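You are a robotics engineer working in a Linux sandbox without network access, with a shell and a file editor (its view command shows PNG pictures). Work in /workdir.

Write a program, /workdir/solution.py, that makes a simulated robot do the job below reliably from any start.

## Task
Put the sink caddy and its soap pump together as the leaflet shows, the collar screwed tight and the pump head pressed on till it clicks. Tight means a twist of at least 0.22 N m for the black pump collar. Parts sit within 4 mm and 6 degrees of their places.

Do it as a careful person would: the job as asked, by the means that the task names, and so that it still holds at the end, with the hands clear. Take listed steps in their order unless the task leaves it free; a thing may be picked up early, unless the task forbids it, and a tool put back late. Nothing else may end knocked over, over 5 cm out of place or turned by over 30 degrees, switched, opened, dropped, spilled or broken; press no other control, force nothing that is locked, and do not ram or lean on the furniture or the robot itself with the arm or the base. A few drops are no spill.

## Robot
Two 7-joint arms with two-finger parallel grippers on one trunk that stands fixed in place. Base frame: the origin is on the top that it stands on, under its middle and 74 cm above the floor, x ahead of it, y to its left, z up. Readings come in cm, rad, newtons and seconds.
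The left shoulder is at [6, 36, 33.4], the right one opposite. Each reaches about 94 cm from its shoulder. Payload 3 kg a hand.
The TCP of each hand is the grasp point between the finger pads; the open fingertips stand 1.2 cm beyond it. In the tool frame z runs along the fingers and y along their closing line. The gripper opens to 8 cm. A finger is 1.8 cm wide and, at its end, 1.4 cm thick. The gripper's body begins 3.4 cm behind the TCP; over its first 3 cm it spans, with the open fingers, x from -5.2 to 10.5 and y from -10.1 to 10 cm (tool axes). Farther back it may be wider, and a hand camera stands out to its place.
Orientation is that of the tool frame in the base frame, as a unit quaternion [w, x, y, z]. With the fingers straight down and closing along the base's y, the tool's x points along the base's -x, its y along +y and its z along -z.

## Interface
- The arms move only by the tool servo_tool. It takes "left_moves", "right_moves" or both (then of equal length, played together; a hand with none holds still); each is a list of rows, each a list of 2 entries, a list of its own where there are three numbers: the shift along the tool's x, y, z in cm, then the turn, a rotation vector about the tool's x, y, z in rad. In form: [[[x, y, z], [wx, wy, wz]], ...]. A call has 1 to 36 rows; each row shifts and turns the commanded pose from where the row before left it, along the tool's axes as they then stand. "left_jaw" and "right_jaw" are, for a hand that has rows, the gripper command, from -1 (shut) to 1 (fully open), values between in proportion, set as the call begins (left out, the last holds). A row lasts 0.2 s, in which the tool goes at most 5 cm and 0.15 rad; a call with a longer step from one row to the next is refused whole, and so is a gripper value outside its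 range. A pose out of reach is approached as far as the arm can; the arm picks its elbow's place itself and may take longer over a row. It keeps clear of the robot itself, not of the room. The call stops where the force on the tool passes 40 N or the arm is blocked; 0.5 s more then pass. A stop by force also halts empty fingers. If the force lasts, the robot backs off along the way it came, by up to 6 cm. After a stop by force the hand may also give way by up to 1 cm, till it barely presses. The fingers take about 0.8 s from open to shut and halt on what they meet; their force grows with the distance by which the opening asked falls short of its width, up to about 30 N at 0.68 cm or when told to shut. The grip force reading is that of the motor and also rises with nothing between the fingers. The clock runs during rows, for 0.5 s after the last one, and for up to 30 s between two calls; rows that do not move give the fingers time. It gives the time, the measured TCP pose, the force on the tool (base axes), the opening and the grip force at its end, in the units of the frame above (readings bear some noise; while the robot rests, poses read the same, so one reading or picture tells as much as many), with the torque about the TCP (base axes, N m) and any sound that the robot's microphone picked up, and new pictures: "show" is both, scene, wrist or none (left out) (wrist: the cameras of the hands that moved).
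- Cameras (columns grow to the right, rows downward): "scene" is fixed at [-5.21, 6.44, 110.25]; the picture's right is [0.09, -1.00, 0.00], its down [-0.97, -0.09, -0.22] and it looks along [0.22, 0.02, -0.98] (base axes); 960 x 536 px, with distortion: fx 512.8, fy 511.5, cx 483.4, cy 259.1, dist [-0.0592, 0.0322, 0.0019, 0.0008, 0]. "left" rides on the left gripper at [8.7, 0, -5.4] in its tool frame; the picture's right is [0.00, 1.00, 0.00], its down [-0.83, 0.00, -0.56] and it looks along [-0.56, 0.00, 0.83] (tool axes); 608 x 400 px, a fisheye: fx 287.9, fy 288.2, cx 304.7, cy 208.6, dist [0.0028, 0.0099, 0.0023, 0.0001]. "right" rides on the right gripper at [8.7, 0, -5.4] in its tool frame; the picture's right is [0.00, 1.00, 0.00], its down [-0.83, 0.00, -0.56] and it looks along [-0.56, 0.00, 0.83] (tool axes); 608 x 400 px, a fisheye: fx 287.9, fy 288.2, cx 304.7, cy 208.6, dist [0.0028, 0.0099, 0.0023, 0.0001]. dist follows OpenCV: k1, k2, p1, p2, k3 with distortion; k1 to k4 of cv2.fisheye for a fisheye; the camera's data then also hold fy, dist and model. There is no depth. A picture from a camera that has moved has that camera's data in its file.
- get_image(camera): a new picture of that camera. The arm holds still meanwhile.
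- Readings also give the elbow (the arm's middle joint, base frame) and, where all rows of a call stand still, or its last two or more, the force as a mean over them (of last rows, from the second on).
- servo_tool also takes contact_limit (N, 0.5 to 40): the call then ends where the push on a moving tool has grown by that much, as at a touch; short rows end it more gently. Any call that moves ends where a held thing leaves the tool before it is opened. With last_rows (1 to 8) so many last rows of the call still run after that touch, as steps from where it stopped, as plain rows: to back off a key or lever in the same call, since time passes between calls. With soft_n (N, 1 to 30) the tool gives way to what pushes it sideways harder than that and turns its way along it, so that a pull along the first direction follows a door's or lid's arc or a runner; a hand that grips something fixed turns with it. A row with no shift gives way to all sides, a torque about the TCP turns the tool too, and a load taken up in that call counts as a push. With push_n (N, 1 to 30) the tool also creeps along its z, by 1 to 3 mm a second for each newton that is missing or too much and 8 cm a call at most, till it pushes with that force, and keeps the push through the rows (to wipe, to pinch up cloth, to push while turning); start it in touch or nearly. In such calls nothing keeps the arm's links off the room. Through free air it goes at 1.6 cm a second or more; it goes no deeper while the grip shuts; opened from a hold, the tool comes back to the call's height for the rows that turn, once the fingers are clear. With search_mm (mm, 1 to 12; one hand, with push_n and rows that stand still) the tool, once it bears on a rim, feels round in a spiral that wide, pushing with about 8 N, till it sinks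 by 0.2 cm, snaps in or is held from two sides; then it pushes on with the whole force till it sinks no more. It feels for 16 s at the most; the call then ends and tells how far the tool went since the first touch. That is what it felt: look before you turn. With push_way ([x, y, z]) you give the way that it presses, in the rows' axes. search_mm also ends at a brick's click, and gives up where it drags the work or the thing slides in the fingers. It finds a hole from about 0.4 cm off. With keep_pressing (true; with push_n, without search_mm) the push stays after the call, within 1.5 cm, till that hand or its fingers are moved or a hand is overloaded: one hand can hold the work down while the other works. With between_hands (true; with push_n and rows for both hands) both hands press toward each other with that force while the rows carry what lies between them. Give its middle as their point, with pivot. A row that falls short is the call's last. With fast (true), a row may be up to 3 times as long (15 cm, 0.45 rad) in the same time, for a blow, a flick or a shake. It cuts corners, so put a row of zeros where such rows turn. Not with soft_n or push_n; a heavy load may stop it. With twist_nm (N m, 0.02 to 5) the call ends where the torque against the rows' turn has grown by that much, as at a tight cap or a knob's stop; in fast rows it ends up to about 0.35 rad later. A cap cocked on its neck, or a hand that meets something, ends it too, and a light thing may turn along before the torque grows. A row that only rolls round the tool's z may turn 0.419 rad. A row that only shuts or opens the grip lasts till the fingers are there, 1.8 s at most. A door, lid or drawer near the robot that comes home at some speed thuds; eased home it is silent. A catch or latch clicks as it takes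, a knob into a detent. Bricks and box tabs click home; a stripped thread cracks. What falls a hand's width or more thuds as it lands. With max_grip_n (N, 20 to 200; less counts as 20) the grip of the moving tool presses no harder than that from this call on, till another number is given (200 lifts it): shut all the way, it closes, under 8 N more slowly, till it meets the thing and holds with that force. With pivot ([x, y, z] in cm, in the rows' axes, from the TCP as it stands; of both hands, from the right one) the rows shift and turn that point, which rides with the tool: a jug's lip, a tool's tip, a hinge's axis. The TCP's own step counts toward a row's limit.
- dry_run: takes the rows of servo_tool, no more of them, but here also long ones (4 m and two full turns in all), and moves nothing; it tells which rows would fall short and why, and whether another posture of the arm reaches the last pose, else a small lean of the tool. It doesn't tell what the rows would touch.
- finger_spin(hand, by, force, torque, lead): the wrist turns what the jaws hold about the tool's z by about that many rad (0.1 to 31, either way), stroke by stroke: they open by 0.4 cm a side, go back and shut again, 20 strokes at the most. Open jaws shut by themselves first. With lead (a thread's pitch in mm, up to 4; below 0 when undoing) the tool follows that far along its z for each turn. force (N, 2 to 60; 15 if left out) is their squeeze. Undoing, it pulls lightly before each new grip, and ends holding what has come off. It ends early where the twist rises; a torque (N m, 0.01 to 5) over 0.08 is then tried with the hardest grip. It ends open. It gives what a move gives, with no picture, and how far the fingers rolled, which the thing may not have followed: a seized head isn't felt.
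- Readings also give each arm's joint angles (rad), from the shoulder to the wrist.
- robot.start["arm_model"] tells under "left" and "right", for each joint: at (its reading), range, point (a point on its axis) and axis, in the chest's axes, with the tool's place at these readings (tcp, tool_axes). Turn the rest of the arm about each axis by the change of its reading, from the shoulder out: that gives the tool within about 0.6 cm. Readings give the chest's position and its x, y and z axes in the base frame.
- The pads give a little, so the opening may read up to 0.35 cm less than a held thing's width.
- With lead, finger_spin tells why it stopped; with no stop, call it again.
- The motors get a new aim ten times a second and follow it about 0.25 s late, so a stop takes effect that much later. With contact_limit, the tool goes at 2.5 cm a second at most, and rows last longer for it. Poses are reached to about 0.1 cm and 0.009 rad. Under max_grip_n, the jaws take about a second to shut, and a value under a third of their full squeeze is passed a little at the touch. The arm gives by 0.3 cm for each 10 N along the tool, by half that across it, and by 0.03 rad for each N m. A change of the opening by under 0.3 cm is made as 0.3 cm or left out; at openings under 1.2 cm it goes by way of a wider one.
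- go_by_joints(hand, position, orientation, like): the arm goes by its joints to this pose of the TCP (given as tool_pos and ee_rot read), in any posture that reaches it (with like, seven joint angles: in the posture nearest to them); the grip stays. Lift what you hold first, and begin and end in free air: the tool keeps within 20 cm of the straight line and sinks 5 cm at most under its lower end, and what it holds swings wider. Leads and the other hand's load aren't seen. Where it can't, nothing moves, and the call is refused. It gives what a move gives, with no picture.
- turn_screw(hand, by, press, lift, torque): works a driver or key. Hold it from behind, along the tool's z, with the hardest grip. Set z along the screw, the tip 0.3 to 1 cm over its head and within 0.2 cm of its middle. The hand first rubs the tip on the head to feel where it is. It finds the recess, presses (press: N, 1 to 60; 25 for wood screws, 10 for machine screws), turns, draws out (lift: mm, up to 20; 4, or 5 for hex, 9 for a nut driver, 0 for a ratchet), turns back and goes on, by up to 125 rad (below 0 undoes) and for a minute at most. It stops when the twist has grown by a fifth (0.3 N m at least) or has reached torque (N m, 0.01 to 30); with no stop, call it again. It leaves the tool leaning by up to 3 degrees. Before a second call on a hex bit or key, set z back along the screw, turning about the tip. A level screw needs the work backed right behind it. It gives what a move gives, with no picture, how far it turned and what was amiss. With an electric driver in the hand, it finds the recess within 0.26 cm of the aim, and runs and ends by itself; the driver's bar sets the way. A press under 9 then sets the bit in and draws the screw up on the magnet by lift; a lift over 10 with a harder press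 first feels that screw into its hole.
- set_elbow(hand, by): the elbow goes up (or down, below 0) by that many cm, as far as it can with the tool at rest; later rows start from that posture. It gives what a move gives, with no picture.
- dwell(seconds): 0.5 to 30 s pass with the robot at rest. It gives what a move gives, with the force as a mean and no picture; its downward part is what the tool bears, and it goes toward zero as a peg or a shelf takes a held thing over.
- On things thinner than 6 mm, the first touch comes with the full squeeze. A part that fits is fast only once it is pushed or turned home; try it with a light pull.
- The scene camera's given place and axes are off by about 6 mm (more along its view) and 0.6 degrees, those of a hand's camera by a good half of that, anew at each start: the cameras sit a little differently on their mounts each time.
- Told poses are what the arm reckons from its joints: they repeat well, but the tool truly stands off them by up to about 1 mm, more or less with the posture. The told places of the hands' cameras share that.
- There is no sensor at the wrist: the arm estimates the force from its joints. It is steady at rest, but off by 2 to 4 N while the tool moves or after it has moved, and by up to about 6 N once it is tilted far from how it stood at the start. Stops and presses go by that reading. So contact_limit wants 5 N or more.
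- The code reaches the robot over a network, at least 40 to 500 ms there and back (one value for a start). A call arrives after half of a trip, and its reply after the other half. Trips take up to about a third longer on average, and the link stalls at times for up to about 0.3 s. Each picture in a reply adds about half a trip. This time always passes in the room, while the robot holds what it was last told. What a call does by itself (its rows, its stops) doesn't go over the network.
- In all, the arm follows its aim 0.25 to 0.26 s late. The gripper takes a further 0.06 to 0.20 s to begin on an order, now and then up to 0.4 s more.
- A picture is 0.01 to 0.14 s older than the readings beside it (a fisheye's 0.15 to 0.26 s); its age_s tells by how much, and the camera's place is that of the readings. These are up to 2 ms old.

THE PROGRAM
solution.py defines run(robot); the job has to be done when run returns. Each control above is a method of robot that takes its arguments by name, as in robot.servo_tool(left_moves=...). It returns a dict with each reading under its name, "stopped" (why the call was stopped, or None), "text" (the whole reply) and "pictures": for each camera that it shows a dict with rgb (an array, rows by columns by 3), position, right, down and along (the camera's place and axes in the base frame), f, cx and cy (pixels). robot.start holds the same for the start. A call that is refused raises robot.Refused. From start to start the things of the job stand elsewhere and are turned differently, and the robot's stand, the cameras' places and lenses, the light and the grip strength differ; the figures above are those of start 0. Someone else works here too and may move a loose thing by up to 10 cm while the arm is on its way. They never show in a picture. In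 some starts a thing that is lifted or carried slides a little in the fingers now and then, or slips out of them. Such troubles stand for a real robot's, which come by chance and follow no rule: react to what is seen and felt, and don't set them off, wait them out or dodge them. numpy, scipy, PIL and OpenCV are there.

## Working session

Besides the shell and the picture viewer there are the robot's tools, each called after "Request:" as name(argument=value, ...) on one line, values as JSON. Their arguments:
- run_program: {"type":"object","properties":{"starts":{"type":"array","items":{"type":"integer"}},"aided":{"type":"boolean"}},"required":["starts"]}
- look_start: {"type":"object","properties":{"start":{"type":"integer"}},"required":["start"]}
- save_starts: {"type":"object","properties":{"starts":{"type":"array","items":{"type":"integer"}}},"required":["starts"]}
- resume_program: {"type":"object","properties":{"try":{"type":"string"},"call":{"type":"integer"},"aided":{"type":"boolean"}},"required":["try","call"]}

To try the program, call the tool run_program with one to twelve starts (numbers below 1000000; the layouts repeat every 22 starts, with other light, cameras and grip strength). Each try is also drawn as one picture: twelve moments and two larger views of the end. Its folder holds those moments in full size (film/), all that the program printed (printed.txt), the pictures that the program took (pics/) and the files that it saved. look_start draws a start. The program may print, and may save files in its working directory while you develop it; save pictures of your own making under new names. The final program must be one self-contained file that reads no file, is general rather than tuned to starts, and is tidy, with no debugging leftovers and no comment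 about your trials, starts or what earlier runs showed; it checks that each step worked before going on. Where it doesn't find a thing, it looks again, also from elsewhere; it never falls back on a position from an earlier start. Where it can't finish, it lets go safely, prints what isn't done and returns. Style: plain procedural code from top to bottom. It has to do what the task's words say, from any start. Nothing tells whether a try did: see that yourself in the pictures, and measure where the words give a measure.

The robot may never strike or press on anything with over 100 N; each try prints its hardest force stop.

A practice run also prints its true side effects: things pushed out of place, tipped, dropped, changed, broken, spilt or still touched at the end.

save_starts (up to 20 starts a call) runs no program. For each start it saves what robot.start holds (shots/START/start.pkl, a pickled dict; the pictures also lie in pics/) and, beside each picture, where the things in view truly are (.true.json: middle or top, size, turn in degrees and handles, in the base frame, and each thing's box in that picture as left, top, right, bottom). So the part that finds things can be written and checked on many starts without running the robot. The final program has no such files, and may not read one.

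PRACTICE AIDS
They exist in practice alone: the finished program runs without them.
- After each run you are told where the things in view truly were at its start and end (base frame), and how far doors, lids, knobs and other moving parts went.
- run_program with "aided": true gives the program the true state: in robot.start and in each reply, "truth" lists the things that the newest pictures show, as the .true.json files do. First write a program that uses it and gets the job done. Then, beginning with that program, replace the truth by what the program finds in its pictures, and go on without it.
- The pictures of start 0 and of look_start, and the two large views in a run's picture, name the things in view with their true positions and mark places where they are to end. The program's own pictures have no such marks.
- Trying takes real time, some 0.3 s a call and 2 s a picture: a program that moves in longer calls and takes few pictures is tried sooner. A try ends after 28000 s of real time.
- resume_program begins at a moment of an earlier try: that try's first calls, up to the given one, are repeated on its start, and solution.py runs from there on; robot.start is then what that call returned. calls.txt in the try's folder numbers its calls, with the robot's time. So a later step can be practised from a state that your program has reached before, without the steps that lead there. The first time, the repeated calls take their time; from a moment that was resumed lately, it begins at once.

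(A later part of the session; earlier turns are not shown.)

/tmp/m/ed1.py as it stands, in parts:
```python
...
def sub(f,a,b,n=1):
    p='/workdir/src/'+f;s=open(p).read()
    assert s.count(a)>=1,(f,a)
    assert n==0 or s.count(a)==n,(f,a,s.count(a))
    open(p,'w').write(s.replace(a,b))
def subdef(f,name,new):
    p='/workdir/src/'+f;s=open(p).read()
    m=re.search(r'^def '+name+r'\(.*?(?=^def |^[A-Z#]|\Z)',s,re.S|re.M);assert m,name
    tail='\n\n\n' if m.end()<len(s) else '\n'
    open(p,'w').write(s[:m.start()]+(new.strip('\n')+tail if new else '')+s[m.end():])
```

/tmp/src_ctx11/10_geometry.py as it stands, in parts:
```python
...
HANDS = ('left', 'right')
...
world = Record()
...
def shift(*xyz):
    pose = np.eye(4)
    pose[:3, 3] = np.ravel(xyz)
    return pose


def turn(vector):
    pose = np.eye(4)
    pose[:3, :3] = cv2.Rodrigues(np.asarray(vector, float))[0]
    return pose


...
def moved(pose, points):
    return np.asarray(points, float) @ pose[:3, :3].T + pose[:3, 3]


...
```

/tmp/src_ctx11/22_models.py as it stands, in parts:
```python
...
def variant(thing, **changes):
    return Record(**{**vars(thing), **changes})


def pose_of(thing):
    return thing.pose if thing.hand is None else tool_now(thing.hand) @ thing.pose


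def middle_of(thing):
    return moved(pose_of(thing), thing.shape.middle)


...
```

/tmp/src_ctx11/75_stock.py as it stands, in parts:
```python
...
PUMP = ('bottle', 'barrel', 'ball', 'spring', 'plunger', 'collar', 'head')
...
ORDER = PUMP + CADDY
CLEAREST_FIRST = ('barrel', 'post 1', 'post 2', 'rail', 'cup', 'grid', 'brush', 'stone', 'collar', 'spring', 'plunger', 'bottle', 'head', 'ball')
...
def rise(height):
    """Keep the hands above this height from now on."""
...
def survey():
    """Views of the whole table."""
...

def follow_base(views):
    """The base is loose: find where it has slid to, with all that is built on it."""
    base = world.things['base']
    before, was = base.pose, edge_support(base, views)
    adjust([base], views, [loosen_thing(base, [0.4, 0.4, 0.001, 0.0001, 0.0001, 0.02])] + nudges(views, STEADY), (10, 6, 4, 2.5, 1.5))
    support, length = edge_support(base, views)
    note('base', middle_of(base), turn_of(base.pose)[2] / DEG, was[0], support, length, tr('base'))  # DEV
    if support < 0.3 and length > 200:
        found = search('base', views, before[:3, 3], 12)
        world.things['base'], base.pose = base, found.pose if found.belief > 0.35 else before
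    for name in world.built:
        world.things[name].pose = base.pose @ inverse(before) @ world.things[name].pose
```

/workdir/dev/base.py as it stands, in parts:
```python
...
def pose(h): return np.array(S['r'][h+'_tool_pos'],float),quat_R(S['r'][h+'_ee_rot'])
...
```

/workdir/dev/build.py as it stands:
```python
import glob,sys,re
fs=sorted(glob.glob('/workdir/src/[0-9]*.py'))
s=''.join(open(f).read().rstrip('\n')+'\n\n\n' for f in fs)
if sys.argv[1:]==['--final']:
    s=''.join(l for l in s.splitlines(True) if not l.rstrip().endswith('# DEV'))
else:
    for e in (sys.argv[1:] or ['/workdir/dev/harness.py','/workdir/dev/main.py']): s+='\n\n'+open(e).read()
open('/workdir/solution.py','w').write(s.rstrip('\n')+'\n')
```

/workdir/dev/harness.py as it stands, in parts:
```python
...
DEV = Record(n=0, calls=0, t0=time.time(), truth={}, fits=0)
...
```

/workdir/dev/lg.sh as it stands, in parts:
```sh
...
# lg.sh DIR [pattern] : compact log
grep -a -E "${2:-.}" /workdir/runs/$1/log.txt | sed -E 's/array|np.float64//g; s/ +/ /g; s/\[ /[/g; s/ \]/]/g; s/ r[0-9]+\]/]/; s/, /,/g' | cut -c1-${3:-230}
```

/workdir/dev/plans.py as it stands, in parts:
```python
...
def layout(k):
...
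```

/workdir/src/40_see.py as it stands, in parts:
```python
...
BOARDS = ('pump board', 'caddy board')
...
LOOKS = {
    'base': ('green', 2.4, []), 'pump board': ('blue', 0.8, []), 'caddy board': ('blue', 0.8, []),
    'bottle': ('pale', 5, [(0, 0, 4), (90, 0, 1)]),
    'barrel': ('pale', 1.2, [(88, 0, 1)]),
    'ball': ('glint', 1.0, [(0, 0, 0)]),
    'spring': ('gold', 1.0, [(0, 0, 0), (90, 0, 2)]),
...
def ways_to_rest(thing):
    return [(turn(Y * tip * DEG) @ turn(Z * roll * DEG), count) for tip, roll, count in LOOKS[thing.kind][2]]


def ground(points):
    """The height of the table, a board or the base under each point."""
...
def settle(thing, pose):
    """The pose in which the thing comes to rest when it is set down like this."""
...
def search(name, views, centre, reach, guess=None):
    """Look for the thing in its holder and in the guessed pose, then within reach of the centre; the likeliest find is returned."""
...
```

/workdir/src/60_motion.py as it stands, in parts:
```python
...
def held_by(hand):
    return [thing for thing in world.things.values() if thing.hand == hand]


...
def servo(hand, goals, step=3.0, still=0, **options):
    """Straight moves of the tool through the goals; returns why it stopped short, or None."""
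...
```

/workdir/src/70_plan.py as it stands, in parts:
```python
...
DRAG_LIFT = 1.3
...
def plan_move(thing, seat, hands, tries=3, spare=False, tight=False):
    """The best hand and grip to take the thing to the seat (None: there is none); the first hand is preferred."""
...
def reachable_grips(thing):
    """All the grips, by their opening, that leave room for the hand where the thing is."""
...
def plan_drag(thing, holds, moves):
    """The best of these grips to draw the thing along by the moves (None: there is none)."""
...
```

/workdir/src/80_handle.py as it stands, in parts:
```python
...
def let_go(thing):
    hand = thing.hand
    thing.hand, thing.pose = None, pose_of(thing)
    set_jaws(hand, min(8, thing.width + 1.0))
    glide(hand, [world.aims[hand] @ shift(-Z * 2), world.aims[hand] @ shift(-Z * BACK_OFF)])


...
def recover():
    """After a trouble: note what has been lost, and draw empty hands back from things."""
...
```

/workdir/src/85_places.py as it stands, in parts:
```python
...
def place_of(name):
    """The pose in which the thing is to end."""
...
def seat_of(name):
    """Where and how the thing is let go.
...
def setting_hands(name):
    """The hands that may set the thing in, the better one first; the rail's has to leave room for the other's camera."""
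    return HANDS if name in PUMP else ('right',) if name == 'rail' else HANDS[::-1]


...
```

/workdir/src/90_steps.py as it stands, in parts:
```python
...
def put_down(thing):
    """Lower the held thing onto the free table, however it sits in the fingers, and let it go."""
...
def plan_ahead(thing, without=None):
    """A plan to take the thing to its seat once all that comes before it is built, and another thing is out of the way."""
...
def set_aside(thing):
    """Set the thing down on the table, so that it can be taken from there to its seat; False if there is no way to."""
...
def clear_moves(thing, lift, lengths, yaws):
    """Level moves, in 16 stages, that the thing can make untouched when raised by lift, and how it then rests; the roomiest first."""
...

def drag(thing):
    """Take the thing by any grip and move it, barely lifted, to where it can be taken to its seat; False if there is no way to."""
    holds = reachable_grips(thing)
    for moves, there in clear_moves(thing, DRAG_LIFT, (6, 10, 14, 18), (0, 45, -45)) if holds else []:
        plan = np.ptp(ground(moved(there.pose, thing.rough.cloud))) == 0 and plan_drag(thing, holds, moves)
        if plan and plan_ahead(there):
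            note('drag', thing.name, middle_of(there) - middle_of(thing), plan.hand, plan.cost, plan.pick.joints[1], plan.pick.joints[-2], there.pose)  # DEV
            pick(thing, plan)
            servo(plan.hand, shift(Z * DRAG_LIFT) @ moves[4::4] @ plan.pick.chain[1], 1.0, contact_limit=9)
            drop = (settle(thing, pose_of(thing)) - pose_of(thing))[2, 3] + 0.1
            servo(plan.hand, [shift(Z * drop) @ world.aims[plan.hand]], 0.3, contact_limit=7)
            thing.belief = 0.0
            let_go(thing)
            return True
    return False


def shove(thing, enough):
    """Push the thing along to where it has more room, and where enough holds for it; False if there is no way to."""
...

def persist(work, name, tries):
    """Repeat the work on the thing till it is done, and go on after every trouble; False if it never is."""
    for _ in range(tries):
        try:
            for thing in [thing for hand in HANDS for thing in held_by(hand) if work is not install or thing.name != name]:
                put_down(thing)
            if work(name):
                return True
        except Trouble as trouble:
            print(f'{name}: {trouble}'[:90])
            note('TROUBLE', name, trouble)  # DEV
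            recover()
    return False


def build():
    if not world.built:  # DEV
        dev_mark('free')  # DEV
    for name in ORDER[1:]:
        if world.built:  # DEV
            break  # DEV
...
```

View /tmp/a.jpg

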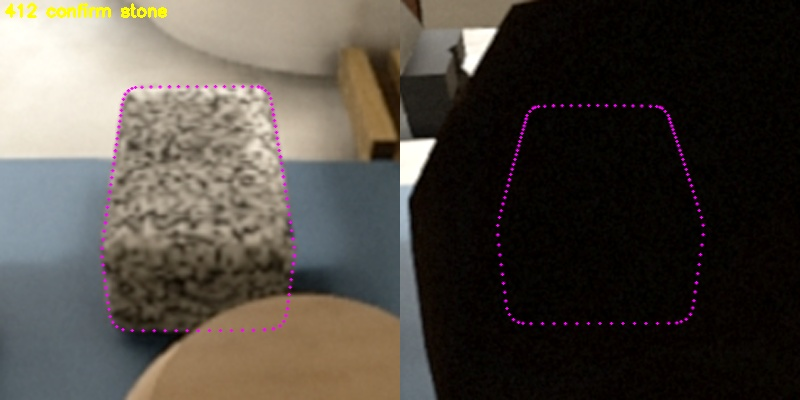

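```bash
cd /workdir; cat > /tmp/m/ed15.py <<'EOF'
exec(open('/tmp/m/ed1.py').read())
sub('75_stock.py',"def follow_base(",'''def check_stock(but):
    """Look over the whole table again, in case other things than this one have been pushed about."""
    try:
        rise(15)
        views = survey()
    finally:
        world.floor = world.lowest
    follow_base(views)
    for thing in [world.things[name] for name in (*BOARDS, *CLEAREST_FIRST) if name not in (*world.built, but)]:
        found = search(thing.name, views, middle_of(thing), 14, thing.pose)
        world.things[thing.name] = found if found.belief > 0.3 else variant(thing, belief=0.0)


def follow_base(''')
subdef('90_steps.py','persist','''
def persist(work, name, tries):
    """Repeat the work on the thing till it is done, and go on after every trouble; False if it never is."""
    troubles = 0
    for _ in range(tries):
        try:
            for thing in [thing for hand in HANDS for thing in held_by(hand) if work is not install or thing.name != name]:
                put_down(thing)
            if troubles >= 3 and not world.things[name].hand:
                troubles = 0
                check_stock(name)
            if work(name):
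                return True
        except (Trouble, ValueError, LookupError, world.robot.Refused) as trouble:
            print(f'{name}: {trouble}'[:90])
            note('TROUBLE', name, trouble, '' if isinstance(trouble, Trouble) else traceback.format_exc())  # DEV
            troubles += 1
            recover()
    return False
''')
subdef('90_steps.py','drag','''
def drag(thing):
    """Take the thing by any grip and move it, barely lifted, to where it can be taken to its seat; False if there is no way to."""
    holds = reachable_grips(thing)
    ways = ((moves, there, plan_drag(thing, holds, moves)) for moves, there in clear_moves(thing, DRAG_LIFT, (6, 10, 14, 18), (0, 45, -45))
            if holds and np.ptp(ground(moved(there.pose, thing.rough.cloud))) == 0)
    for moves, there, plan in islice((way for way in ways if way[2]), 10):
        if plan_ahead(there):
            note('drag', thing.name, middle_of(there) - middle_of(thing), plan.hand, plan.cost, plan.pick.joints[1], plan.pick.joints[-2], there.pose)  # DEV
            pick(thing, plan)
            servo(plan.hand, shift(Z * DRAG_LIFT) @ moves[4::4] @ plan.pick.chain[1], 1.0, contact_limit=9)
            drop = (settle(thing, pose_of(thing)) - pose_of(thing))[2, 3] + 0.1
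            servo(plan.hand, [shift(Z * drop) @ world.aims[plan.hand]], 0.3, contact_limit=7)
            thing.belief = 0.0
            let_go(thing)
            return True
    return False
''')
EOF
python /tmp/m/ed15.py
cat > /tmp/m/r.py <<'EOF'
# every rest of every thing at two spots: direct plan? spare plan? set_aside?
__name__='x'
exec(open('/workdir/dev/plans.py').read())
class Done(Exception): pass
def pick(thing,plan): raise Done('%s %.1f w%.1f'%(plan.hand,plan.cost,plan.grip.width))
N=[]
def note(*a): N[:]=[a]
rng=np.random.default_rng(int(sys.argv[1]))
for n in sys.argv[2:]:
    n=n.replace('_',' ')
    T=layout(2)
    for m in ORDER[:ORDER.index(n)]: T[m].pose=place_of(m);world.built.append(m)
    for m in ORDER[ORDER.index(n)+1:]: T[m].pose=shift(100,0,0)@T[m].pose
    t=T[n];t.belief=1
    for k,(lying,count) in enumerate(ways_to_rest(t)):
        if k==0 and LOOKS[t.kind][2][0][0]==0: continue
        for rep in range(2):
            spot=world.origin+[rng.uniform(-8,4),(1 if n in PUMP else -1)*rng.uniform(24,36),0]
            t.pose=settle(t,shift(spot)@turn(Z*rng.uniform(0,6.28))@lying@shift(-t.shape.weight));t0=time.time()
            p=plan_move(t,seat_of(n),setting_hands(n));r=p and '%s %.1f'%(p.hand,p.cost)
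            if not p:
                try: r='aside: %s'%set_aside(t)
                except Done as e: r='aside %s to z%s'%(e,N[0][3].round(1))
                if 'False' in r:
                    p=plan_move(t,seat_of(n),setting_hands(n),spare=True);r+=' spare: %s'%(p and '%s %.1f w%.1f'%(p.hand,p.cost,p.grip.width))
            print(n,LOOKS[t.kind][2][k][:2],middle_of(t).round(0),t.pose[:2,2].round(1),r,'%.0fs'%(time.time()-t0),flush=True)
EOF
export OPENBLAS_NUM_THREADS=1; (timeout 560 python /tmp/m/r.py 1 head > /tmp/m/c1.txt 2>&1 &) ; timeout 560 python /tmp/m/r.py 1 bottle barrel spring plunger post_1 rail brush stone cup grid collar > /tmp/m/c2.txt 2>&1; sleep 5; cat /tmp/m/c1.txt /tmp/m/c2.txt
```

```text
head (180, 0) [33. 47.  2.] [0. 0.] aside: False spare: None 22s
head (180, 0) [36. 39.  2.] [-0.  0.] aside: False spare: None 23s
head (90, 103) [36. 41.  2.] [-1.  -0.3] aside: False spare: None 35s
head (90, 103) [26. 45.  2.] [-1.  -0.2] aside: False spare: None 34s
head (90, -103) [29. 44.  2.] [-0.3  0.9] aside: False spare: None 34s
head (90, -103) [31. 35.  2.] [-0.8  0.6] aside: False spare: right 10.8 w6.2 36s
head (90, 0) [29. 38.  4.] [-0. -1.] aside: False spare: None 58s
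head (90, 0) [29. 41.  4.] [ 1.  -0.1] aside left 7.0 w0.7 to z[0. 0. 1.] 16s
head (90, 50) [37. 45.  3.] [-1.  -0.3] aside: False spare: left 8.9 w6.2 34s
bottle (90, 0) [32. 46.  4.] [0.6 0.8] left 2.6 0s
bottle (90, 0) [37. 39.  4.] [-0.9  0.5] left 7.2 2s
barrel (88, 0) [38. 40.  2.] [-0.9 -0.3] right 6.2 2s
barrel (88, 0) [29. 44.  2.] [-1.  -0.2] left 9.5 4s
spring (90, 0) [30. 44.  1.] [-0.3  0.9] left 5.4 4s
spring (90, 0) [32. 36.  1.] [-0.8  0.6] left 10.3 4s
plunger (94, 0) [29. 38.  1.] [-0. -1.] right 7.7 4s
plunger (94, 0) [30. 41.  1.] [ 1.  -0.1] left 7.6 3s
post 1 (90, 0) [ 38. -22.   1.] [-1.  -0.3] left 8.9 7s
post 1 (90, 0) [ 29. -15.   1.] [ 1.  -0.2] right 3.5 0s
rail (89, 0) [ 33. -14.   1.] [-0.7 -0.7] right 4.3 2s
rail (89, 0) [ 35. -20.   1.] [ 0.9 -0.5] aside right 3.4 w1.0 to z[ 1. -0.  0.] 4s
brush (93, 0) [ 26. -19.   3.] [-1.   0.3] left 6.8 1s
brush (93, 0) [ 27. -21.   3.] [ 0.6 -0.8] right 4.2 2s
stone (90, 0) [ 33. -16.   3.] [ 0.5 -0.8] aside right 7.6 w6.2 to z[0. 0. 1.] 31s
stone (90, 0) [ 32. -19.   3.] [ 0. -1.] aside: False spare: None 67s
cup (180, 0) [ 28. -23.   3.] [-0. -0.] aside: False spare: None 38s
cup (180, 0) [ 36. -15.   3.] [ 0. -0.] aside: False spare: None 39s
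cup (90, 0) [ 29. -14.   4.] [ 0.6 -0.8] right 4.3 2s
cup (90, 0) [ 36. -24.   4.] [-1.   0.2] left 6.7 2s
grid (180, 0) [ 29. -13.   1.] [-0. -0.] aside: False spare: None 24s
grid (180, 0) [ 35. -23.   1.] [-0.  0.] aside: False spare: None 22s
collar (180, 0) [29. 42.  2.] [ 0. -0.] aside: False spare: None 26s
collar (180, 0) [38. 37.  2.] [-0.  0.] aside: False spare: None 26s
collar (90, 0) [37. 40.  3.] [-0.8 -0.5] right 6.0 2s
collar (90, 0) [26. 43.  3.] [ 0.9 -0.5] left 3.7 1s
```

```bash
cd /workdir; echo '{"max":6,"cap":1800}' > modes.json; python dev/build.py; python -c "import ast;ast.parse(open('solution.py').read())"
```

```text
(no output)
```

Request:
run_program(starts=[120,122,123,126,127,128,129,131], aided=true)

```text
start 120: the program ran to its end; ended at 1441 s after 634 calls; force stops 0; side effects: none; picture: runs/025_start120/film.png
truly, at the start (base frame, cm): square soap bottle middle [38.4, 50.6, 6.6], turned 98.0 degrees; white pump barrel middle [45.3, 32.6, 6.7], turned -90.0 degrees; steel valve ball middle [36.6, 43.0, 1.5], turned -118.0 degrees; pump spring middle [35.3, 33.4, 1.9], turned 19.0 degrees; pump plunger middle [42.5, 40.3, 3.0], turned 1.0 degrees; square rail post middle [45.6, -12.7, 7.5], turned -5.0 degrees; square rail post middle [45.1, -19.1, 7.5], turned -5.0 degrees; steel cloth rail middle [33.5, -26.0, 2.7], turned -95.0 degrees; slatted drip grid middle [28.4, -12.5, 1.5], turned -171.0 degrees; scouring stone middle [19.5, -24.0, 1.7], turned -92.0 degrees; orange brush cup middle [38.6, -11.3, 2.9], turned -73.0 degrees; wooden palm brush middle [36.6, -19.4, 4.5], turned -95.0 degrees; black pump collar middle [21.9, 54.9, 1.4], turned 17.0 degrees; steel pump head middle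 [18.0, 36.1, 1.2], turned 101.0 degrees; caddy leaflet middle [64.5, 15.2, 13.3], turned -89.0 degrees; green caddy base middle [34.0, 10.8, 1.2], turned -90.0 degrees
truly, at the end (base frame, cm): square soap bottle middle [32.6, 20.6, 6.4], turned 91.0 degrees; pump plunger middle [32.5, 20.6, 14.4], turned -151.0 degrees; square rail post middle [37.8, -0.7, 6.9], turned 90.0 degrees; square rail post middle [37.8, 15.3, 6.9], turned 90.0 degrees; steel cloth rail middle [37.8, 6.9, 11.9], turned 0.0 degrees; slatted drip grid middle [32.3, 11.6, 2.5], turned 90.0 degrees; scouring stone middle [32.1, 11.6, 4.5], turned 90.0 degrees; orange brush cup middle [32.1, 2.1, 3.1], turned -173.0 degrees; wooden palm brush middle [32.0, 2.0, 5.2], turned 47.0 degrees; black pump collar middle [32.6, 20.6, 12.4], turned -50.0 degrees; steel pump head middle [30.6, 20.6, 16.5], turned -90.0 degrees; blue pump board middle [36.8, 39.8, 2.5], turned -90.0 degrees; caddy leaflet middle [64.5, 15.2, 13.3], turned -89.0 degrees; blue caddy board middle [35.7, -18.1, 1.4], turned -95.0 degrees
stone: the stone is not where it was
brush: the right arm was stopped (stopped (right hand): the held thing left the tool; the 
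The caddy and its pump are put together.
t 1441 cpu 392 calls 633

start 122: the program ran to its end; ended at 1154 s after 526 calls; force stops 0; side effects: none; picture: runs/025_start122/film.png
truly, at the start (base frame, cm): square soap bottle middle [32.3, 40.4, 6.6], turned 172.0 degrees; white pump barrel middle [45.3, 22.6, 6.7], turned -90.0 degrees; steel valve ball middle [43.0, 26.7, 1.5], turned 40.0 degrees; pump spring middle [40.8, 17.5, 1.1], turned -139.0 degrees; pump plunger middle [35.0, 23.6, 3.0], turned 24.0 degrees; square rail post middle [47.6, -25.2, 7.5], turned 1.0 degrees; square rail post middle [47.7, -31.6, 7.5], turned 1.0 degrees; steel cloth rail middle [36.9, -39.7, 2.7], turned -89.0 degrees; slatted drip grid middle [25.9, -23.9, 1.5], turned 2.0 degrees; scouring stone middle [29.1, -33.8, 2.1], turned 1.0 degrees; orange brush cup middle [40.1, -21.4, 2.9], turned 14.0 degrees; wooden palm brush middle [39.3, -32.8, 4.5], turned -89.0 degrees; black pump collar middle [25.3, 26.6, 2.2], turned 86.0 degrees; blue pump board middle [36.8, 29.8, 2.5], turned -90.0 degrees; caddy leaflet middle [63.7, 2.3, 13.3], turned -90.0 degrees; blue caddy board middle [38.2, -31.6, 1.4], turned -89.0 degrees
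truly, at the end (base frame, cm): square soap bottle middle [32.6, 10.6, 6.4], turned -179.0 degrees; pump plunger middle [32.5, 10.6, 14.4], turned 64.0 degrees; square rail post middle [37.8, 5.3, 6.9], turned -90.0 degrees; square rail post middle [37.8, -10.5, 6.9], turned 90.0 degrees; steel cloth rail middle [37.9, -2.7, 11.9], turned 0.0 degrees; slatted drip grid middle [32.3, 1.7, 2.5], turned 90.0 degrees; scouring stone middle [32.1, 1.7, 4.5], turned 90.0 degrees; orange brush cup middle [32.3, -8.0, 3.1], turned -106.0 degrees; wooden palm brush middle [32.2, -8.1, 5.2], turned 74.0 degrees; black pump collar middle [32.6, 10.6, 12.4], turned 95.0 degrees; steel pump head middle [30.6, 10.7, 16.5], turned -90.0 degrees; blue caddy board middle [38.2, -31.6, 1.4], turned -89.0 degrees; blue pump board middle [36.8, 29.8, 2.5], turned -90.0 degrees
The caddy and its pump are put together.
t 1154 cpu 267 calls 524

start 123: the program ran to its end; ended at 1203 s after 580 calls; force stops 0; side effects: none; picture: runs/025_start123/film.png
truly, at the start (base frame, cm): square soap bottle middle [41.5, 28.7, 6.6], turned 52.0 degrees; white pump barrel middle [45.3, 17.6, 6.7], turned -90.0 degrees; steel valve ball middle [49.3, 27.1, 1.5], turned 38.0 degrees; pump spring middle [26.6, 14.1, 1.9], turned 113.0 degrees; pump plunger middle [54.1, 23.1, 0.6], turned -90.0 degrees; square rail post middle [46.3, -27.0, 7.5], turned 0.0 degrees; square rail post middle [46.3, -33.4, 7.5], turned 0.0 degrees; steel cloth rail middle [35.2, -41.3, 2.7], turned -90.0 degrees; slatted drip grid middle [29.8, -49.2, 1.1], turned 145.0 degrees; scouring stone middle [25.6, -35.6, 2.1], turned -98.0 degrees; orange brush cup middle [45.6, -20.2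, 2.6], turned 72.0 degrees; wooden palm brush middle [40.4, -31.5, 4.5], turned 55.0 degrees; black pump collar middle [26.3, 37.6, 1.9], turned -173.0 degrees; steel pump head middle [18.6, 24.0, 1.2], turned 133.0 degrees; caddy leaflet middle [61.8, -4.2, 13.3], turned -90.0 degrees; blue pump board middle [36.8, 24.8, 2.5], turned -90.0 degrees
truly, at the end (base frame, cm): square soap bottle middle [32.6, 5.6, 6.4], turned 91.0 degrees; pump plunger middle [32.5, 5.6, 14.4], turned -6.0 degrees; square rail post middle [37.8, -15.7, 6.9], turned 90.0 degrees; square rail post middle [37.8, 0.2, 6.9], turned 90.0 degrees; steel cloth rail middle [37.8, -8.0, 11.9], turned 0.0 degrees; slatted drip grid middle [32.3, -3.3, 2.5], turned 90.0 degrees; scouring stone middle [32.5, -3.4, 4.5], turned 92.0 degrees; orange brush cup middle [32.3, -13.0, 3.1], turned -36.0 degrees; wooden palm brush middle [32.4, -12.9, 5.2], turned 99.0 degrees; black pump collar middle [32.6, 5.6, 12.4], turned -174.0 degrees; steel pump head middle [30.6, 5.6, 16.5], turned -91.0 degrees; blue caddy board middle [36.8, -33.2, 1.4], turned -90.0 degrees; blue pump board middle [36.8, 24.8, 2.5], turned -90.0 degrees
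The caddy and its pump are put together.
t 1203 cpu 307 calls 578

start 126: the program ran to its end; ended at 1168 s after 554 calls; force stops 0; side effects: none; picture: runs/025_start126/film.png
truly, at the start (base frame, cm): square soap bottle middle [59.5, 29.3, 2.8], turned -6.0 degrees; white pump barrel middle [45.3, 22.6, 6.7], turned -90.0 degrees; steel valve ball middle [45.9, 29.2, 1.5], turned -28.0 degrees; pump spring middle [47.3, 17.0, 1.1], turned -166.0 degrees; pump plunger middle [45.2, 44.5, 0.6], turned 20.0 degrees; square rail post middle [46.3, -22.0, 7.5], turned 0.0 degrees; square rail post middle [46.3, -28.4, 7.5], turned 0.0 degrees; steel cloth rail middle [35.2, -36.3, 2.7], turned -90.0 degrees; slatted drip grid middle [28.8, -24.1, 1.5], turned 127.0 degrees; scouring stone middle [17.5, -20.5, 1.3], turned -141.0 degrees; orange brush cup middle [37.8, -21.4, 2.9], turned -90.0 degrees; wooden palm brush middle [41.1, -31.1, 4.5], turned -172.0 degrees; black pump collar middle [32.0, 40.8, 2.2], turned 134.0 degrees; steel pump head middle [19.7, 28.4, 1.2], turned -55.0 degrees; caddy leaflet middle [63.1, 2.8, 13.3], turned -91.0 degrees; blue pump board middle [36.8, 29.8, 2.5], turned -90.0 degrees
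truly, at the end (base frame, cm): square soap bottle middle [32.6, 10.6, 6.4], turned 1.0 degrees; pump plunger middle [32.6, 10.6, 14.4], turned -85.0 degrees; square rail post middle [37.8, -10.7, 6.9], turned 89.0 degrees; square rail post middle [37.8, 5.3, 6.9], turned 90.0 degrees; steel cloth rail middle [37.9, -3.0, 11.9], turned 0.0 degrees; slatted drip grid middle [32.2, 1.7, 2.5], turned -90.0 degrees; scouring stone middle [32.3, 1.6, 4.5], turned 91.0 degrees; orange brush cup middle [32.2, -8.0, 3.1], turned 136.0 degrees; wooden palm brush middle [32.3, -8.0, 5.2], turned -37.0 degrees; black pump collar middle [32.6, 10.6, 12.4], turned 127.0 degrees; steel pump head middle [30.7, 10.6, 16.5], turned -90.0 degrees; blue pump board middle [36.8, 29.8, 2.5], turned -90.0 degrees; blue caddy board middle [36.8, -28.2, 1.4], turned -90.0 degrees
head: no free way for the right arm
The caddy and its pump are put together.
t 1168 cpu 297 calls 553

start 127: the program ran to its end; ended at 1395 s after 584 calls; force stops 0; side effects: none; picture: runs/025_start127/film.png
truly, at the start (base frame, cm): square soap bottle middle [37.8, 43.0, 6.6], turned 67.0 degrees; white pump barrel middle [45.3, 32.6, 6.7], turned -90.0 degrees; steel valve ball middle [31.5, 26.4, 0.7], turned 154.0 degrees; pump spring middle [37.4, 28.7, 1.9], turned -86.0 degrees; pump plunger middle [42.5, 25.3, 0.6], turned 162.0 degrees; square rail post middle [44.1, -13.4, 7.5], turned 3.0 degrees; square rail post middle [44.4, -19.8, 7.5], turned 3.0 degrees; steel cloth rail middle [33.8, -28.3, 2.7], turned -87.0 degrees; slatted drip grid middle [18.0, -16.1, 1.2], turned -2.0 degrees; scouring stone middle [25.9, -22.6, 2.1], turned 3.0 degrees; orange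 brush cup middle [30.3, -11.3, 2.9], turned 69.0 degrees; wooden palm brush middle [36.0, -21.3, 4.5], turned -87.0 degrees; black pump collar middle [30.5, 49.4, 2.2], turned 17.0 degrees; steel pump head middle [24.1, 41.0, 2.0], turned -136.0 degrees; caddy leaflet middle [62.6, 8.7, 13.3], turned -92.0 degrees; blue pump board middle [36.8, 39.8, 2.5], turned -90.0 degrees
truly, at the end (base frame, cm): square soap bottle middle [32.6, 20.6, 6.4], turned 1.0 degrees; pump plunger middle [32.5, 20.7, 14.4], turned 178.0 degrees; square rail post middle [37.8, -0.7, 6.9], turned 90.0 degrees; square rail post middle [37.8, 15.1, 6.9], turned 90.0 degrees; steel cloth rail middle [37.7, 7.0, 12.0], turned 0.0 degrees; slatted drip grid middle [32.3, 11.7, 2.5], turned -90.0 degrees; scouring stone middle [32.3, 11.6, 4.5], turned 90.0 degrees; orange brush cup middle [32.2, 2.0, 3.1], turned -169.0 degrees; wooden palm brush middle [32.2, 2.0, 5.2], turned 106.0 degrees; black pump collar middle [32.6, 20.6, 12.4], turned -7.0 degrees; steel pump head middle [30.6, 20.7, 16.5], turned -90.0 degrees; blue pump board middle [36.8, 39.8, 2.5], turned -90.0 degrees; blue caddy board middle [35.0, -20.1, 1.4], turned -87.0 degrees
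The caddy and its pump are put together.
t 1395 cpu 308 calls 580

start 128: the program ran to its end; ended at 1307 s after 582 calls; force stops 0; side effects: none; picture: runs/025_start128/film.png
truly, at the start (base frame, cm): square soap bottle middle [47.4, 29.3, 6.6], turned -152.0 degrees; white pump barrel middle [45.0, 21.6, 6.7], turned -93.0 degrees; steel valve ball middle [39.8, 34.2, 1.5], turned -151.0 degrees; pump spring middle [40.5, 21.3, 1.9], turned -77.0 degrees; pump plunger middle [34.7, 44.2, 0.6], turned 20.0 degrees; square rail post middle [46.3, -22.0, 7.5], turned 0.0 degrees; square rail post middle [46.3, -28.4, 7.5], turned 0.0 degrees; steel cloth rail middle [35.3, -36.3, 2.7], turned -90.0 degrees; slatted drip grid middle [27.6, -22.0, 1.5], turned 0.0 degrees; scouring stone middle [12.5, -20.6, 1.3], turned -137.0 degrees; orange brush cup middle [37.8, -21.4, 2.9], turned -90.0 degrees; wooden palm brush middle [32.6, -29.4, 4.5], turned -13.0 degrees; black pump collar middle [31.1, 27.4, 2.2], turned -69.0 degrees; steel pump head middle [26.4, 43.8, 1.0], turned 140.0 degrees; blue pump board middle [36.9, 29.2, 2.5], turned -93.0 degrees; caddy leaflet middle [63.9, 0.7, 13.3], turned -93.0 degrees
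truly, at the end (base frame, cm): square soap bottle middle [32.6, 10.6, 6.4], turned -89.0 degrees; pump plunger middle [32.5, 10.6, 14.4], turned -42.0 degrees; square rail post middle [37.8, -10.7, 6.9], turned 90.0 degrees; square rail post middle [37.8, 5.2, 6.9], turned 90.0 degrees; steel cloth rail middle [37.9, -2.9, 11.9], turned 0.0 degrees; slatted drip grid middle [32.3, 1.7, 2.5], turned 90.0 degrees; scouring stone middle [32.3, 1.6, 4.5], turned 90.0 degrees; orange brush cup middle [32.2, -8.0, 3.1], turned -178.0 degrees; wooden palm brush middle [32.3, -8.0, 5.2], turned 138.0 degrees; black pump collar middle [32.6, 10.6, 12.4], turned -99.0 degrees; steel pump head middle [30.6, 10.6, 16.5], turned -91.0 degrees; blue pump board middle [36.9, 29.2, 2.5], turned -93.0 degrees; blue caddy board middle [36.8, -28.2, 1.4], turned -90.0 degrees
grid: there is no way to grip the grid
stone: the stone slipped out
The caddy and its pump are put together.
t 1307 cpu 353 calls 576

start 129: the program ran to its end; ended at 1379 s after 633 calls; force stops 0; side effects: none; picture: runs/025_start129/film.png
truly, at the start (base frame, cm): square soap bottle middle [39.0, 47.0, 6.6], turned 139.0 degrees; white pump barrel middle [45.3, 32.6, 6.7], turned -90.0 degrees; steel valve ball middle [42.1, 27.6, 0.7], turned 89.0 degrees; pump spring middle [21.7, 28.8, 0.7], turned 88.0 degrees; pump plunger middle [44.5, 38.0, 3.0], turned -50.0 degrees; square rail post middle [47.9, -12.5, 7.5], turned -1.0 degrees; square rail post middle [47.7, -18.9, 7.5], turned -1.0 degrees; steel cloth rail middle [36.5, -26.6, 2.7], turned -91.0 degrees; slatted drip grid middle [29.2, -12.1, 1.5], turned -1.0 degrees; scouring stone middle [15.0, -15.3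, 1.3], turned 86.0 degrees; orange brush cup middle [42.2, -17.4, 2.9], turned -78.0 degrees; wooden palm brush middle [34.1, -20.5, 4.5], turned -163.0 degrees; black pump collar middle [30.9, 44.8, 2.2], turned -23.0 degrees; steel pump head middle [19.3, 48.9, 1.2], turned 84.0 degrees; caddy leaflet middle [64.9, 18.9, 13.3], turned -90.0 degrees; blue pump board middle [36.8, 39.8, 2.5], turned -90.0 degrees
truly, at the end (base frame, cm): square soap bottle middle [32.7, 20.6, 6.4], turned 90.0 degrees; pump plunger middle [32.6, 20.6, 14.4], turned -115.0 degrees; square rail post middle [37.8, -0.7, 6.9], turned 90.0 degrees; square rail post middle [37.8, 15.3, 6.9], turned 90.0 degrees; steel cloth rail middle [37.8, 6.8, 11.9], turned 0.0 degrees; slatted drip grid middle [32.3, 11.7, 2.5], turned -90.0 degrees; scouring stone middle [32.0, 11.6, 4.5], turned -91.0 degrees; orange brush cup middle [32.2, 2.0, 3.1], turned 80.0 degrees; wooden palm brush middle [32.2, 2.0, 5.2], turned -27.0 degrees; black pump collar middle [32.7, 20.6, 12.4], turned -47.0 degrees; steel pump head middle [30.7, 20.6, 16.5], turned -90.0 degrees; blue pump board middle [36.8, 39.9, 2.5], turned -90.0 degrees; caddy leaflet middle [64.9, 18.9, 13.3], turned -90.0 degrees; blue caddy board middle [38.2, -18.5, 1.4], turned -91.0 degrees
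spring: the spring does not go in
rail: the right hand did not arrive (stopped in row 5 (right hand): the held thing left th
The caddy and its pump are put together.
t 1379 cpu 294 calls 630

start 131: the program ran to its end; ended at 998 s after 507 calls; force stops 0; side effects: none; picture: runs/025_start131/film.png
truly, at the start (base frame, cm): square soap bottle middle [35.2, 53.4, 6.3], turned 48.0 degrees; white pump barrel middle [45.3, 32.6, 6.7], turned -90.0 degrees; steel valve ball middle [45.1, 37.8, 1.5], turned -65.0 degrees; pump spring middle [37.4, 44.0, 1.9], turned 34.0 degrees; pump plunger middle [39.3, 27.3, 2.2], turned 5.0 degrees; square rail post middle [46.3, -12.0, 7.5], turned 0.0 degrees; square rail post middle [46.3, -18.4, 7.5], turned 0.0 degrees; steel cloth rail middle [35.2, -26.3, 2.7], turned -90.0 degrees; slatted drip grid middle [24.5, -10.1, 1.5], turned 137.0 degrees; scouring stone middle [27.6, -20.2, 2.1], turned 0.0 degrees; orange brush cup middle [34.6, -7.9, 2.9], turned 77.0 degrees; wooden palm brush middle [57.0, -26.2, 2.3], turned 100.0 degrees; black pump collar middle [25.6, 34.3, 2.2], turned -29.0 degrees; steel pump head middle [14.8, 50.1, 1.2], turned -65.0 degrees; caddy leaflet middle [62.8, 14.4, 13.3], turned -92.0 degrees; blue pump board middle [36.8, 39.8, 2.5], turned -90.0 degrees
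truly, at the end (base frame, cm): square soap bottle middle [32.6, 20.6, 6.4], turned 91.0 degrees; pump plunger middle [32.5, 20.6, 14.4], turned 120.0 degrees; square rail post middle [37.8, -0.6, 6.9], turned 90.0 degrees; square rail post middle [37.8, 15.2, 6.9], turned 90.0 degrees; steel cloth rail middle [37.7, 7.3, 11.9], turned 0.0 degrees; slatted drip grid middle [32.3, 11.7, 2.5], turned -90.0 degrees; scouring stone middle [32.2, 11.6, 4.5], turned -89.0 degrees; orange brush cup middle [32.2, 2.0, 3.1], turned -26.0 degrees; wooden palm brush middle [32.2, 1.8, 5.2], turned 137.0 degrees; black pump collar middle [32.6, 20.6, 12.4], turned -24.0 degrees; steel pump head middle [30.6, 20.6, 16.5], turned -90.0 degrees; blue pump board middle [36.8, 39.8, 2.5], turned -90.0 degrees; caddy leaflet middle [62.8, 14.4, 13.3], turned -92.0 degrees; blue caddy board middle [36.8, -18.2, 1.4], turned -90.0 degrees
The caddy and its pump are put together.
t 998 cpu 229 calls 498
```

```bash
cd /workdir; for s in 120 122 123 126 127 128 129 131; do echo == $s; grep -hE "after rail|pushed rail|slid rail" runs/025_start$s/log.txt | tail -4 | sed -E 's/lean\[[^]]*\]//; s/\[[0-9]+ t([0-9]+) r[0-9]+\]/t\1/' | cut -c1-200; done
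```

```text
== 120
t873 slid rail None short 0.04 [-1.1 -1.2 -0.9] [-0.04 -0.04 -0.1 ]
t901 slid rail None short 0.18 [-0.5 -3.5  3.4] [ 0.04 -0.18  0.14]
t904 slid rail None short 0.15 [-0.7 -2.4  3.6] [-0.01 -0.15  0.14]
t914 after rail [37.76  7.03 11.86] s0.77  0.73 [0.7  0.58 0.17 0.19 0.64] [-0.02  0.08 -0.02] 0.0 TRUE rail=[37.8, 6.9, 11.9] y0.0 t90
== 122
t822 slid rail None short 0.05 [-0.4 -0.1 -2.4] [ 0.05 -0.05 -0.06]
t845 slid rail None short 0.13 [-0.9  0.  -1.7] [-0.02 -0.13 -0.  ]
t848 slid rail None short 0.15 [-0.3 -0.3 -2.2] [ 0.02 -0.15  0.08]
t854 after rail [37.83 -2.66 11.95] s0.68  0.66 [0.71 0.17 0.11 0.07 0.65] [ 0.08  0.48 -0.01] 0.01 TRUE rail=[37.9, -2.7, 11.9] y0.0 t90
== 123
t864 slid rail None short 0.0 [ 2.3 -1.4 -1.1] [-0.04 -0.   -0.07]
t885 slid rail None short 0.01 [ 0.1 -0.3 -0.5] [-0.05 -0.01 -0.07]
t888 slid rail None short 0.02 [ 0.8 -1.2  0.1] [-0.07 -0.02  0.01]
t893 after rail [37.87 -7.92 11.97] s0.67  0.66 [0.77 0.27 0.13 0.19 0.71] [-0.06  0.17  0.  ] 0.0 TRUE rail=[37.8, -8.0, 11.9] y0.0 t90
== 126
t837 slid rail None short 0.06 [-0.5 -0.9 -2.1] [ 0.01 -0.06 -0.06]
t861 slid rail None short 0.19 [ 0.3 -0.9 -1.9] [ 0.08 -0.19  0.01]
t864 slid rail None short 0.21 [ 0.6 -1.7 -1.2] [ 0.12 -0.21  0.05]
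t870 after rail [37.97 -2.93 11.93] s0.73  0.67 [0.77 0.24 0.19 0.27 0.71] [ 0.07  0.13 -0.02] 0.01 TRUE rail=[37.9, -3.0, 11.9] y0.0 t90
== 127
t1035 slid rail None short 0.04 [-2.7  1.3  1.8] [ 0.03 -0.04  0.04]
t1062 slid rail None short 0.05 [-2.   1.8  1.6] [-0.03 -0.05  0.01]
t1065 slid rail None short 0.09 [-1.1  0.7  1.8] [-0.   -0.09 -0.03]
t1071 after rail [37.8   7.15 12.  ] s0.64  0.61 [0.7  0.15 0.1  0.12 0.64] [-0.04  0.29  0.01] 0.01 TRUE rail=[37.7, 7.1, 12.0] y0.0 t90
== 128
t757 slid rail None short 0.07 [ 0.5 -1.  -2.3] [-0.   -0.07 -0.03]
t784 slid rail None short 0.21 [-0.5 -1.7  0.6] [ 0.13 -0.21 -0.11]
t787 slid rail None short 0.22 [-0.1 -2.6 -1.7] [ 0.12 -0.22 -0.08]
t792 after rail [37.97 -2.65 11.93] s0.75  0.74 [0.74 0.19 0.25 0.24 0.69] [ 0.13  0.44 -0.03] 0.0 TRUE rail=[37.9, -2.6, 11.9] y0.0 t90
== 129
t1048 slid rail None short 0.02 [-3.2  1.4  0.4] [-0.03 -0.01  0.17]
t1070 after rail [37.9   6.38 11.97] s0.70  0.65 [0.23 0.58 0.57 0.19 0.22] [-0.   -0.57 -0.  ] 0.01 TRUE rail=[37.8, 6.3, 11.9] y0.0 t90
t1088 pushed rail right 0 [ 0.  1. -0.] 1.67 [-0.17  0.   -0.98] None [-2.6  1.9  1.5] [ 0.    0.03 -0.1 ]
t1098 after rail [37.89  6.94 11.98] s0.68  0.58 [0.69 0.63 0.18 0.16 0.64] [-0.01 -0.03  0.01] 0.01 TRUE rail=[37.8, 6.8, 11.9] y0.0 t90
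== 131
t681 slid rail None short 0.08 [ 2.3  1.1 -1.6] [-0.02 -0.08 -0.  ]
t704 slid rail None short 0.2 [ 1.5 -0.5  0. ] [ 0.01 -0.2   0.01]
t708 slid rail None short 0.16 [-0.1  0.1 -0.8] [-0.06 -0.16  0.  ]
t719 after rail [37.74  7.23 11.97] s0.71  0.7 [0.67 0.15 0.16 0.11 0.63] [-0.08  0.42 -0.03] 0.0 TRUE rail=[37.7, 7.3, 12.0] y0.0 t90
```

```bash
cd /workdir; for s in 120 122 123 126 127 128 129 131; do echo == $s; grep -hE "TROUBLE|REFUSED|STOP|drag|aside|MOVED|searched|pushed (stone|ball|plunger|head|spring)|spout|no glance" runs/025_start$s/log.txt | sed -E 's/lean\[[^]]*\]//; s/\[[0-9]+ t([0-9]+) r[0-9]+\]/t\1/' | cut -c1-130 | awk '/REFUSED/{n++; next} {print} END{print "refused",n}'; done
```

```text
== 120
t403 searched None short 0.01 [-0.3 -3.1  7.2] [-0.31 -0.04  0.01] left joints allow a turn about the tool's z of: [4.014, -1.92] 
t514 STOP finger_spin the twist at the wrist rose to the torque asked for [42.81 36.01 38.91] [32.57 20.62 13.58] [0]
t572 drag head [ 3.12 17.73 -0.02] left 5.06 [-0.09  0.27 -0.01  2.93  0.11  0.74 -0.01] [-0.29  0.38 -0.31  2.66 -0.23  0.87 -0.2
t707 spout 0.75 0.0 0.47
t804 STOP servo_tool stopped in row 2 (right hand): it sank and bears again, or is held from two sides; the com [43.22 17.1  11.94
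t808 searched stopped in row 2 (right hand): it sank and bears again, or is held from two sides; the commanded pose is now the mea
t823 MOVED stone [19.5, -24.0, 1.7] [17.8, -21.7, 1.3] 1
t825 MOVED stone [17.8, -21.7, 1.3] [16.2, -19.3, 1.3] 0
t1051 TROUBLE stone the stone is not where it was 
t1152 STOP go_by_joints stopped (right hand): the held thing left the tool; the commanded pose is now the measured [42.8  36.04 38
t1155 TROUBLE brush the right arm was stopped (stopped (right hand): the held thing left the tool; the commanded pose is now the m
refused 1
== 122
t451 STOP finger_spin the twist at the wrist rose to the torque asked for [42.78 36.   38.85] [32.59 10.64 13.65] [0]
t518 drag head [ 4.6   3.86 -0.04] left 5.97 [ 0.73  0.41 -0.8   2.92  0.52  0.83 -0.41] [ 0.66  0.49 -0.84  2.77  0.44  0.92 -0.4
t647 spout 0.9 0.0 -0.36
t748 searched None short -0.19 [-1.8 -1.8  7.2] [ 0.05  0.1  -0.19] right joints allow a turn about the tool's z of: [4.538, -1.22
t1082 pushed stone left 8 [1. 0. 0.] 1.4 [-0.    0.17 -0.98] None [ 0.9 -0.3 -0.2] [ 0.01 -0.02  0.02]
refused 2
== 123
t276 aside plunger [16.76 -5.44  0.88] [ 0.71  0.7  -0.08]
t350 aside plunger [19.25 -5.51  0.88] [-0.7   0.71 -0.08]
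t612 STOP finger_spin the twist at the wrist rose to the torque asked for [32.7   5.56 13.58] [ 42.77 -36.    38.87] [0]
t674 no glance: no free way for the left arm
t674 no glance: no free way for the left arm
t699 spout 0.81 0.0 -0.89
t733 STOP servo_tool stopped in row 2 (right hand): it sank and bears again, or is held from two sides; the com [43.05 18.31 15.61
t737 searched stopped in row 2 (right hand): it sank and bears again, or is held from two sides; the commanded pose is now the mea
t789 searched None short -0.15 [-0.7 -1.1  7.6] [ 0.03  0.07 -0.15] right joints allow a turn about the tool's z of: [4.538, -1.04
t1047 STOP servo_tool stopped in row 2 (right hand): it sank and bears again, or is held from two sides; the com [41.88  3.28 15.6
t1052 searched stopped in row 2 (right hand): it sank and bears again, or is held from two sides; the commanded pose is now the me
t1118 pushed stone left 8 [ 1. -0.  0.] 1.4 [ 0.    0.17 -0.98] None [ 0.3  0.3 -0.3] [0.03 0.02 0.03]
refused 2
== 126
t145 aside bottle [12.5   2.83  2.9 ] [1. 0. 0.]
t595 STOP finger_spin the twist at the wrist rose to the torque asked for [32.6  10.62 13.66] [ 42.79 -35.97  38.81] [0]
t632 TROUBLE head no free way for the right arm 
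t696 spout 0.77 0.0 -0.23
t719 no glance: no free way for the left arm
t719 no glance: no free way for the left arm
t773 STOP servo_tool stopped in row 2 (right hand): it sank and bears again, or is held from two sides; the com [41.94  6.65 20.11
t776 searched stopped in row 2 (right hand): it sank and bears again, or is held from two sides; the commanded pose is now the mea
t1097 pushed stone left 8 [ 1. -0. -0.] 1.12 [ 0.    0.17 -0.98] None [-0.1 -0.2 -1.1] [0.01 0.01 0.  ]
refused 1
== 127
t132 aside ball [20.   10.78  0.08] [0. 0. 1.]
t163 MOVED ball [31.5, 26.4, 0.7] [31.4, 26.4, 5.7] 112
t164 MOVED ball [31.4, 26.4, 5.7] [27.4, 18.6, 8.8] 111
t168 MOVED ball [27.4, 18.6, 8.8] [20.1, 10.8, 3.8] 112
t172 MOVED ball [20.1, 10.9, 3.8] [20.1, 10.9, 0.9] 112
t262 aside plunger [16.72 -0.42  0.88] [ 0.71  0.7  -0.08]
t286 MOVED plunger [42.5, 25.2, 0.6] [42.5, 25.2, 5.5] 95
t288 MOVED plunger [42.5, 25.3, 5.5] [53.7, 8.7, 15.3] 102
t293 MOVED plunger [53.7, 8.7, 15.3] [41.2, -8.8, 28.8] 115
t296 MOVED plunger [41.2, -8.8, 28.8] [18.2, 1.1, 3.6] 95
t300 MOVED plunger [18.4, 1.2, 3.7] [18.4, 1.2, 0.6] 94
t768 STOP finger_spin the twist at the wrist rose to the torque asked for [42.79 35.97 38.89] [32.6  20.48 13.71] [0]
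t855 spout 0.7 0.0 0.41
t964 searched None short -0.26 [-2.7  0.8  7.6] [ 0.04 -0.04 -0.26] right joints allow a turn about the tool's z of: [5.061, -2.09
t1042 no glance: no free way for the left arm
t1042 no glance: no free way for the left arm
t1042 no glance: no free way for the left arm
t1324 pushed stone right 8 [ 1. -0. -0.] 1.09 [ 0.  0. -1.] None [-2.8  0.3  2.3] [ 0.04 -0.01  0.02]
refused 4
== 128
t405 searched None short 0.09 [ 1.2 -2.7  7.3] [-0.01 -0.07  0.09] right joints allow a turn about the tool's z of: [4.712, -2.269
t510 STOP finger_spin the twist at the wrist rose to the torque asked for [42.79 36.02 38.79] [32.63 10.6  13.62] [0]
t605 spout 0.7 0.0 -0.77
t646 STOP servo_tool stopped in row 2 (right hand): it sank and bears again, or is held from two sides; the com [42.59 23.41 15.62
t650 searched stopped in row 2 (right hand): it sank and bears again, or is held from two sides; the commanded pose is now the mea
t686 STOP servo_tool stopped in row 2 (right hand): it sank and bears again, or is held from two sides; the com [42.32  6.81 19.7 
t690 searched stopped in row 2 (right hand): it sank and bears again, or is held from two sides; the commanded pose is now the mea
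t763 no glance: no free way for the left arm
t934 TROUBLE grid there is no way to grip the grid 
t1099 TROUBLE stone the stone slipped out 
t1099 STOP servo_tool stopped in row 1 (left hand): the held thing left the tool; the commanded pose is now the  [ 12.65 -20.52   
t1208 pushed stone left 0 [ 0.  1. -0.] 1.08 [ 0.57 -0.   -0.82] None [ 1.3 -1.4  0.7] [-0.03  0.03  0.01]
t1240 pushed stone left 8 [ 1. -0.  0.] 1.05 [ 0.    0.17 -0.98] None [-0.1  1.3  0.7] [0.04 0.01 0.  ]
refused 6
== 129
t119 aside ball [18.05 -1.13  0.08] [0. 0. 1.]
t143 MOVED ball [42.1, 27.6, 0.7] [42.1, 27.7, 5.7] 0
t145 MOVED ball [42.1, 27.7, 5.7] [34.6, 12.4, 8.7] 15
t148 MOVED ball [34.6, 12.4, 8.7] [18.1, -1.1, 3.2] 34
t151 MOVED ball [18.2, -1.1, 3.2] [18.2, -1.1, 0.7] 34
t393 searched None short 0.76 [-7.8  7.2  7.6] [-0.   -0.18  0.76] right joints allow a turn about the tool's z of: [1.396, -4.189
t418 searched None short 0.77 [-5.8  6.4  5.9] [-0.05 -0.08  0.77] right joints allow a turn about the tool's z of: [1.396, -4.189
t444 searched None short 0.75 [-3.2  6.7  7.8] [-0.14  0.41  0.75] right joints allow a turn about the tool's z of: [1.396, -4.189
t446 TROUBLE spring the spring does not go in 
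t477 searched None short 0.33 [-7.4  5.1  7.6] [0.31 0.37 0.33] right joints allow a turn about the tool's z of: [1.396, -4.189] |
t505 searched None short 0.77 [-6.5  4.6  5.6] [-0.09  0.67  0.77] right joints allow a turn about the tool's z of: [1.396, -5.236
t528 searched None short 0.09 [-4.4  6.   8. ] [-0.4  -0.    0.09] right joints allow a turn about the tool's z of: [1.396, -4.189
t729 STOP finger_spin the twist at the wrist rose to the torque asked for [42.78 36.04 38.83] [32.56 20.5  13.61] [0]
t813 spout 0.76 0.0 0.13
t854 STOP servo_tool stopped in row 2 (right hand): it sank and bears again, or is held from two sides; the com [42.54 32.98 15.67
t859 searched stopped in row 2 (right hand): it sank and bears again, or is held from two sides; the commanded pose is now the mea
t893 STOP servo_tool stopped in row 2 (right hand): it sank and bears again, or is held from two sides; the com [42.39 16.42 19.9 
t896 searched stopped in row 2 (right hand): it sank and bears again, or is held from two sides; the commanded pose is now the mea
t919 STOP servo_tool stopped in row 5 (right hand): the held thing left the tool; the commanded pose is now the [42.39 16.43 19.9 
t920 TROUBLE rail the right hand did not arrive (stopped in row 5 (right hand): the held thing left the tool; the commanded pose i
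t1250 STOP servo_tool stopped in row 2 (right hand): it sank and bears again, or is held from two sides; the com [41.14 17.36 19.8
t1254 searched stopped in row 2 (right hand): it sank and bears again, or is held from two sides; the commanded pose is now the me
refused 3
== 131
t341 searched None short 0.05 [1.  6.3 5.5] [-0.03 -0.15  0.05] right joints allow a turn about the tool's z of: [4.538, -2.269] |
t442 STOP finger_spin the twist at the wrist rose to the torque asked for [42.83 35.97 38.84] [32.75 20.58 13.67] [0]
t531 spout 0.75 0.0 0.35
t566 STOP servo_tool stopped in row 2 (right hand): it sank and bears again, or is held from two sides; the com [38.57 34.21 11.41
t570 searched stopped in row 2 (right hand): it sank and bears again, or is held from two sides; the commanded pose is now the mea
t623 searched None short -0.14 [-2.5 -2.6  9. ] [ 0.05  0.13 -0.14] right joints allow a turn about the tool's z of: [5.061, -2.09
t934 pushed stone right 8 [ 1. -0.  0.] 1.1 [ 0.  0. -1.] None [-0.9  0.9  0.8] [ 0.01 -0.03  0.02]
refused 9
```

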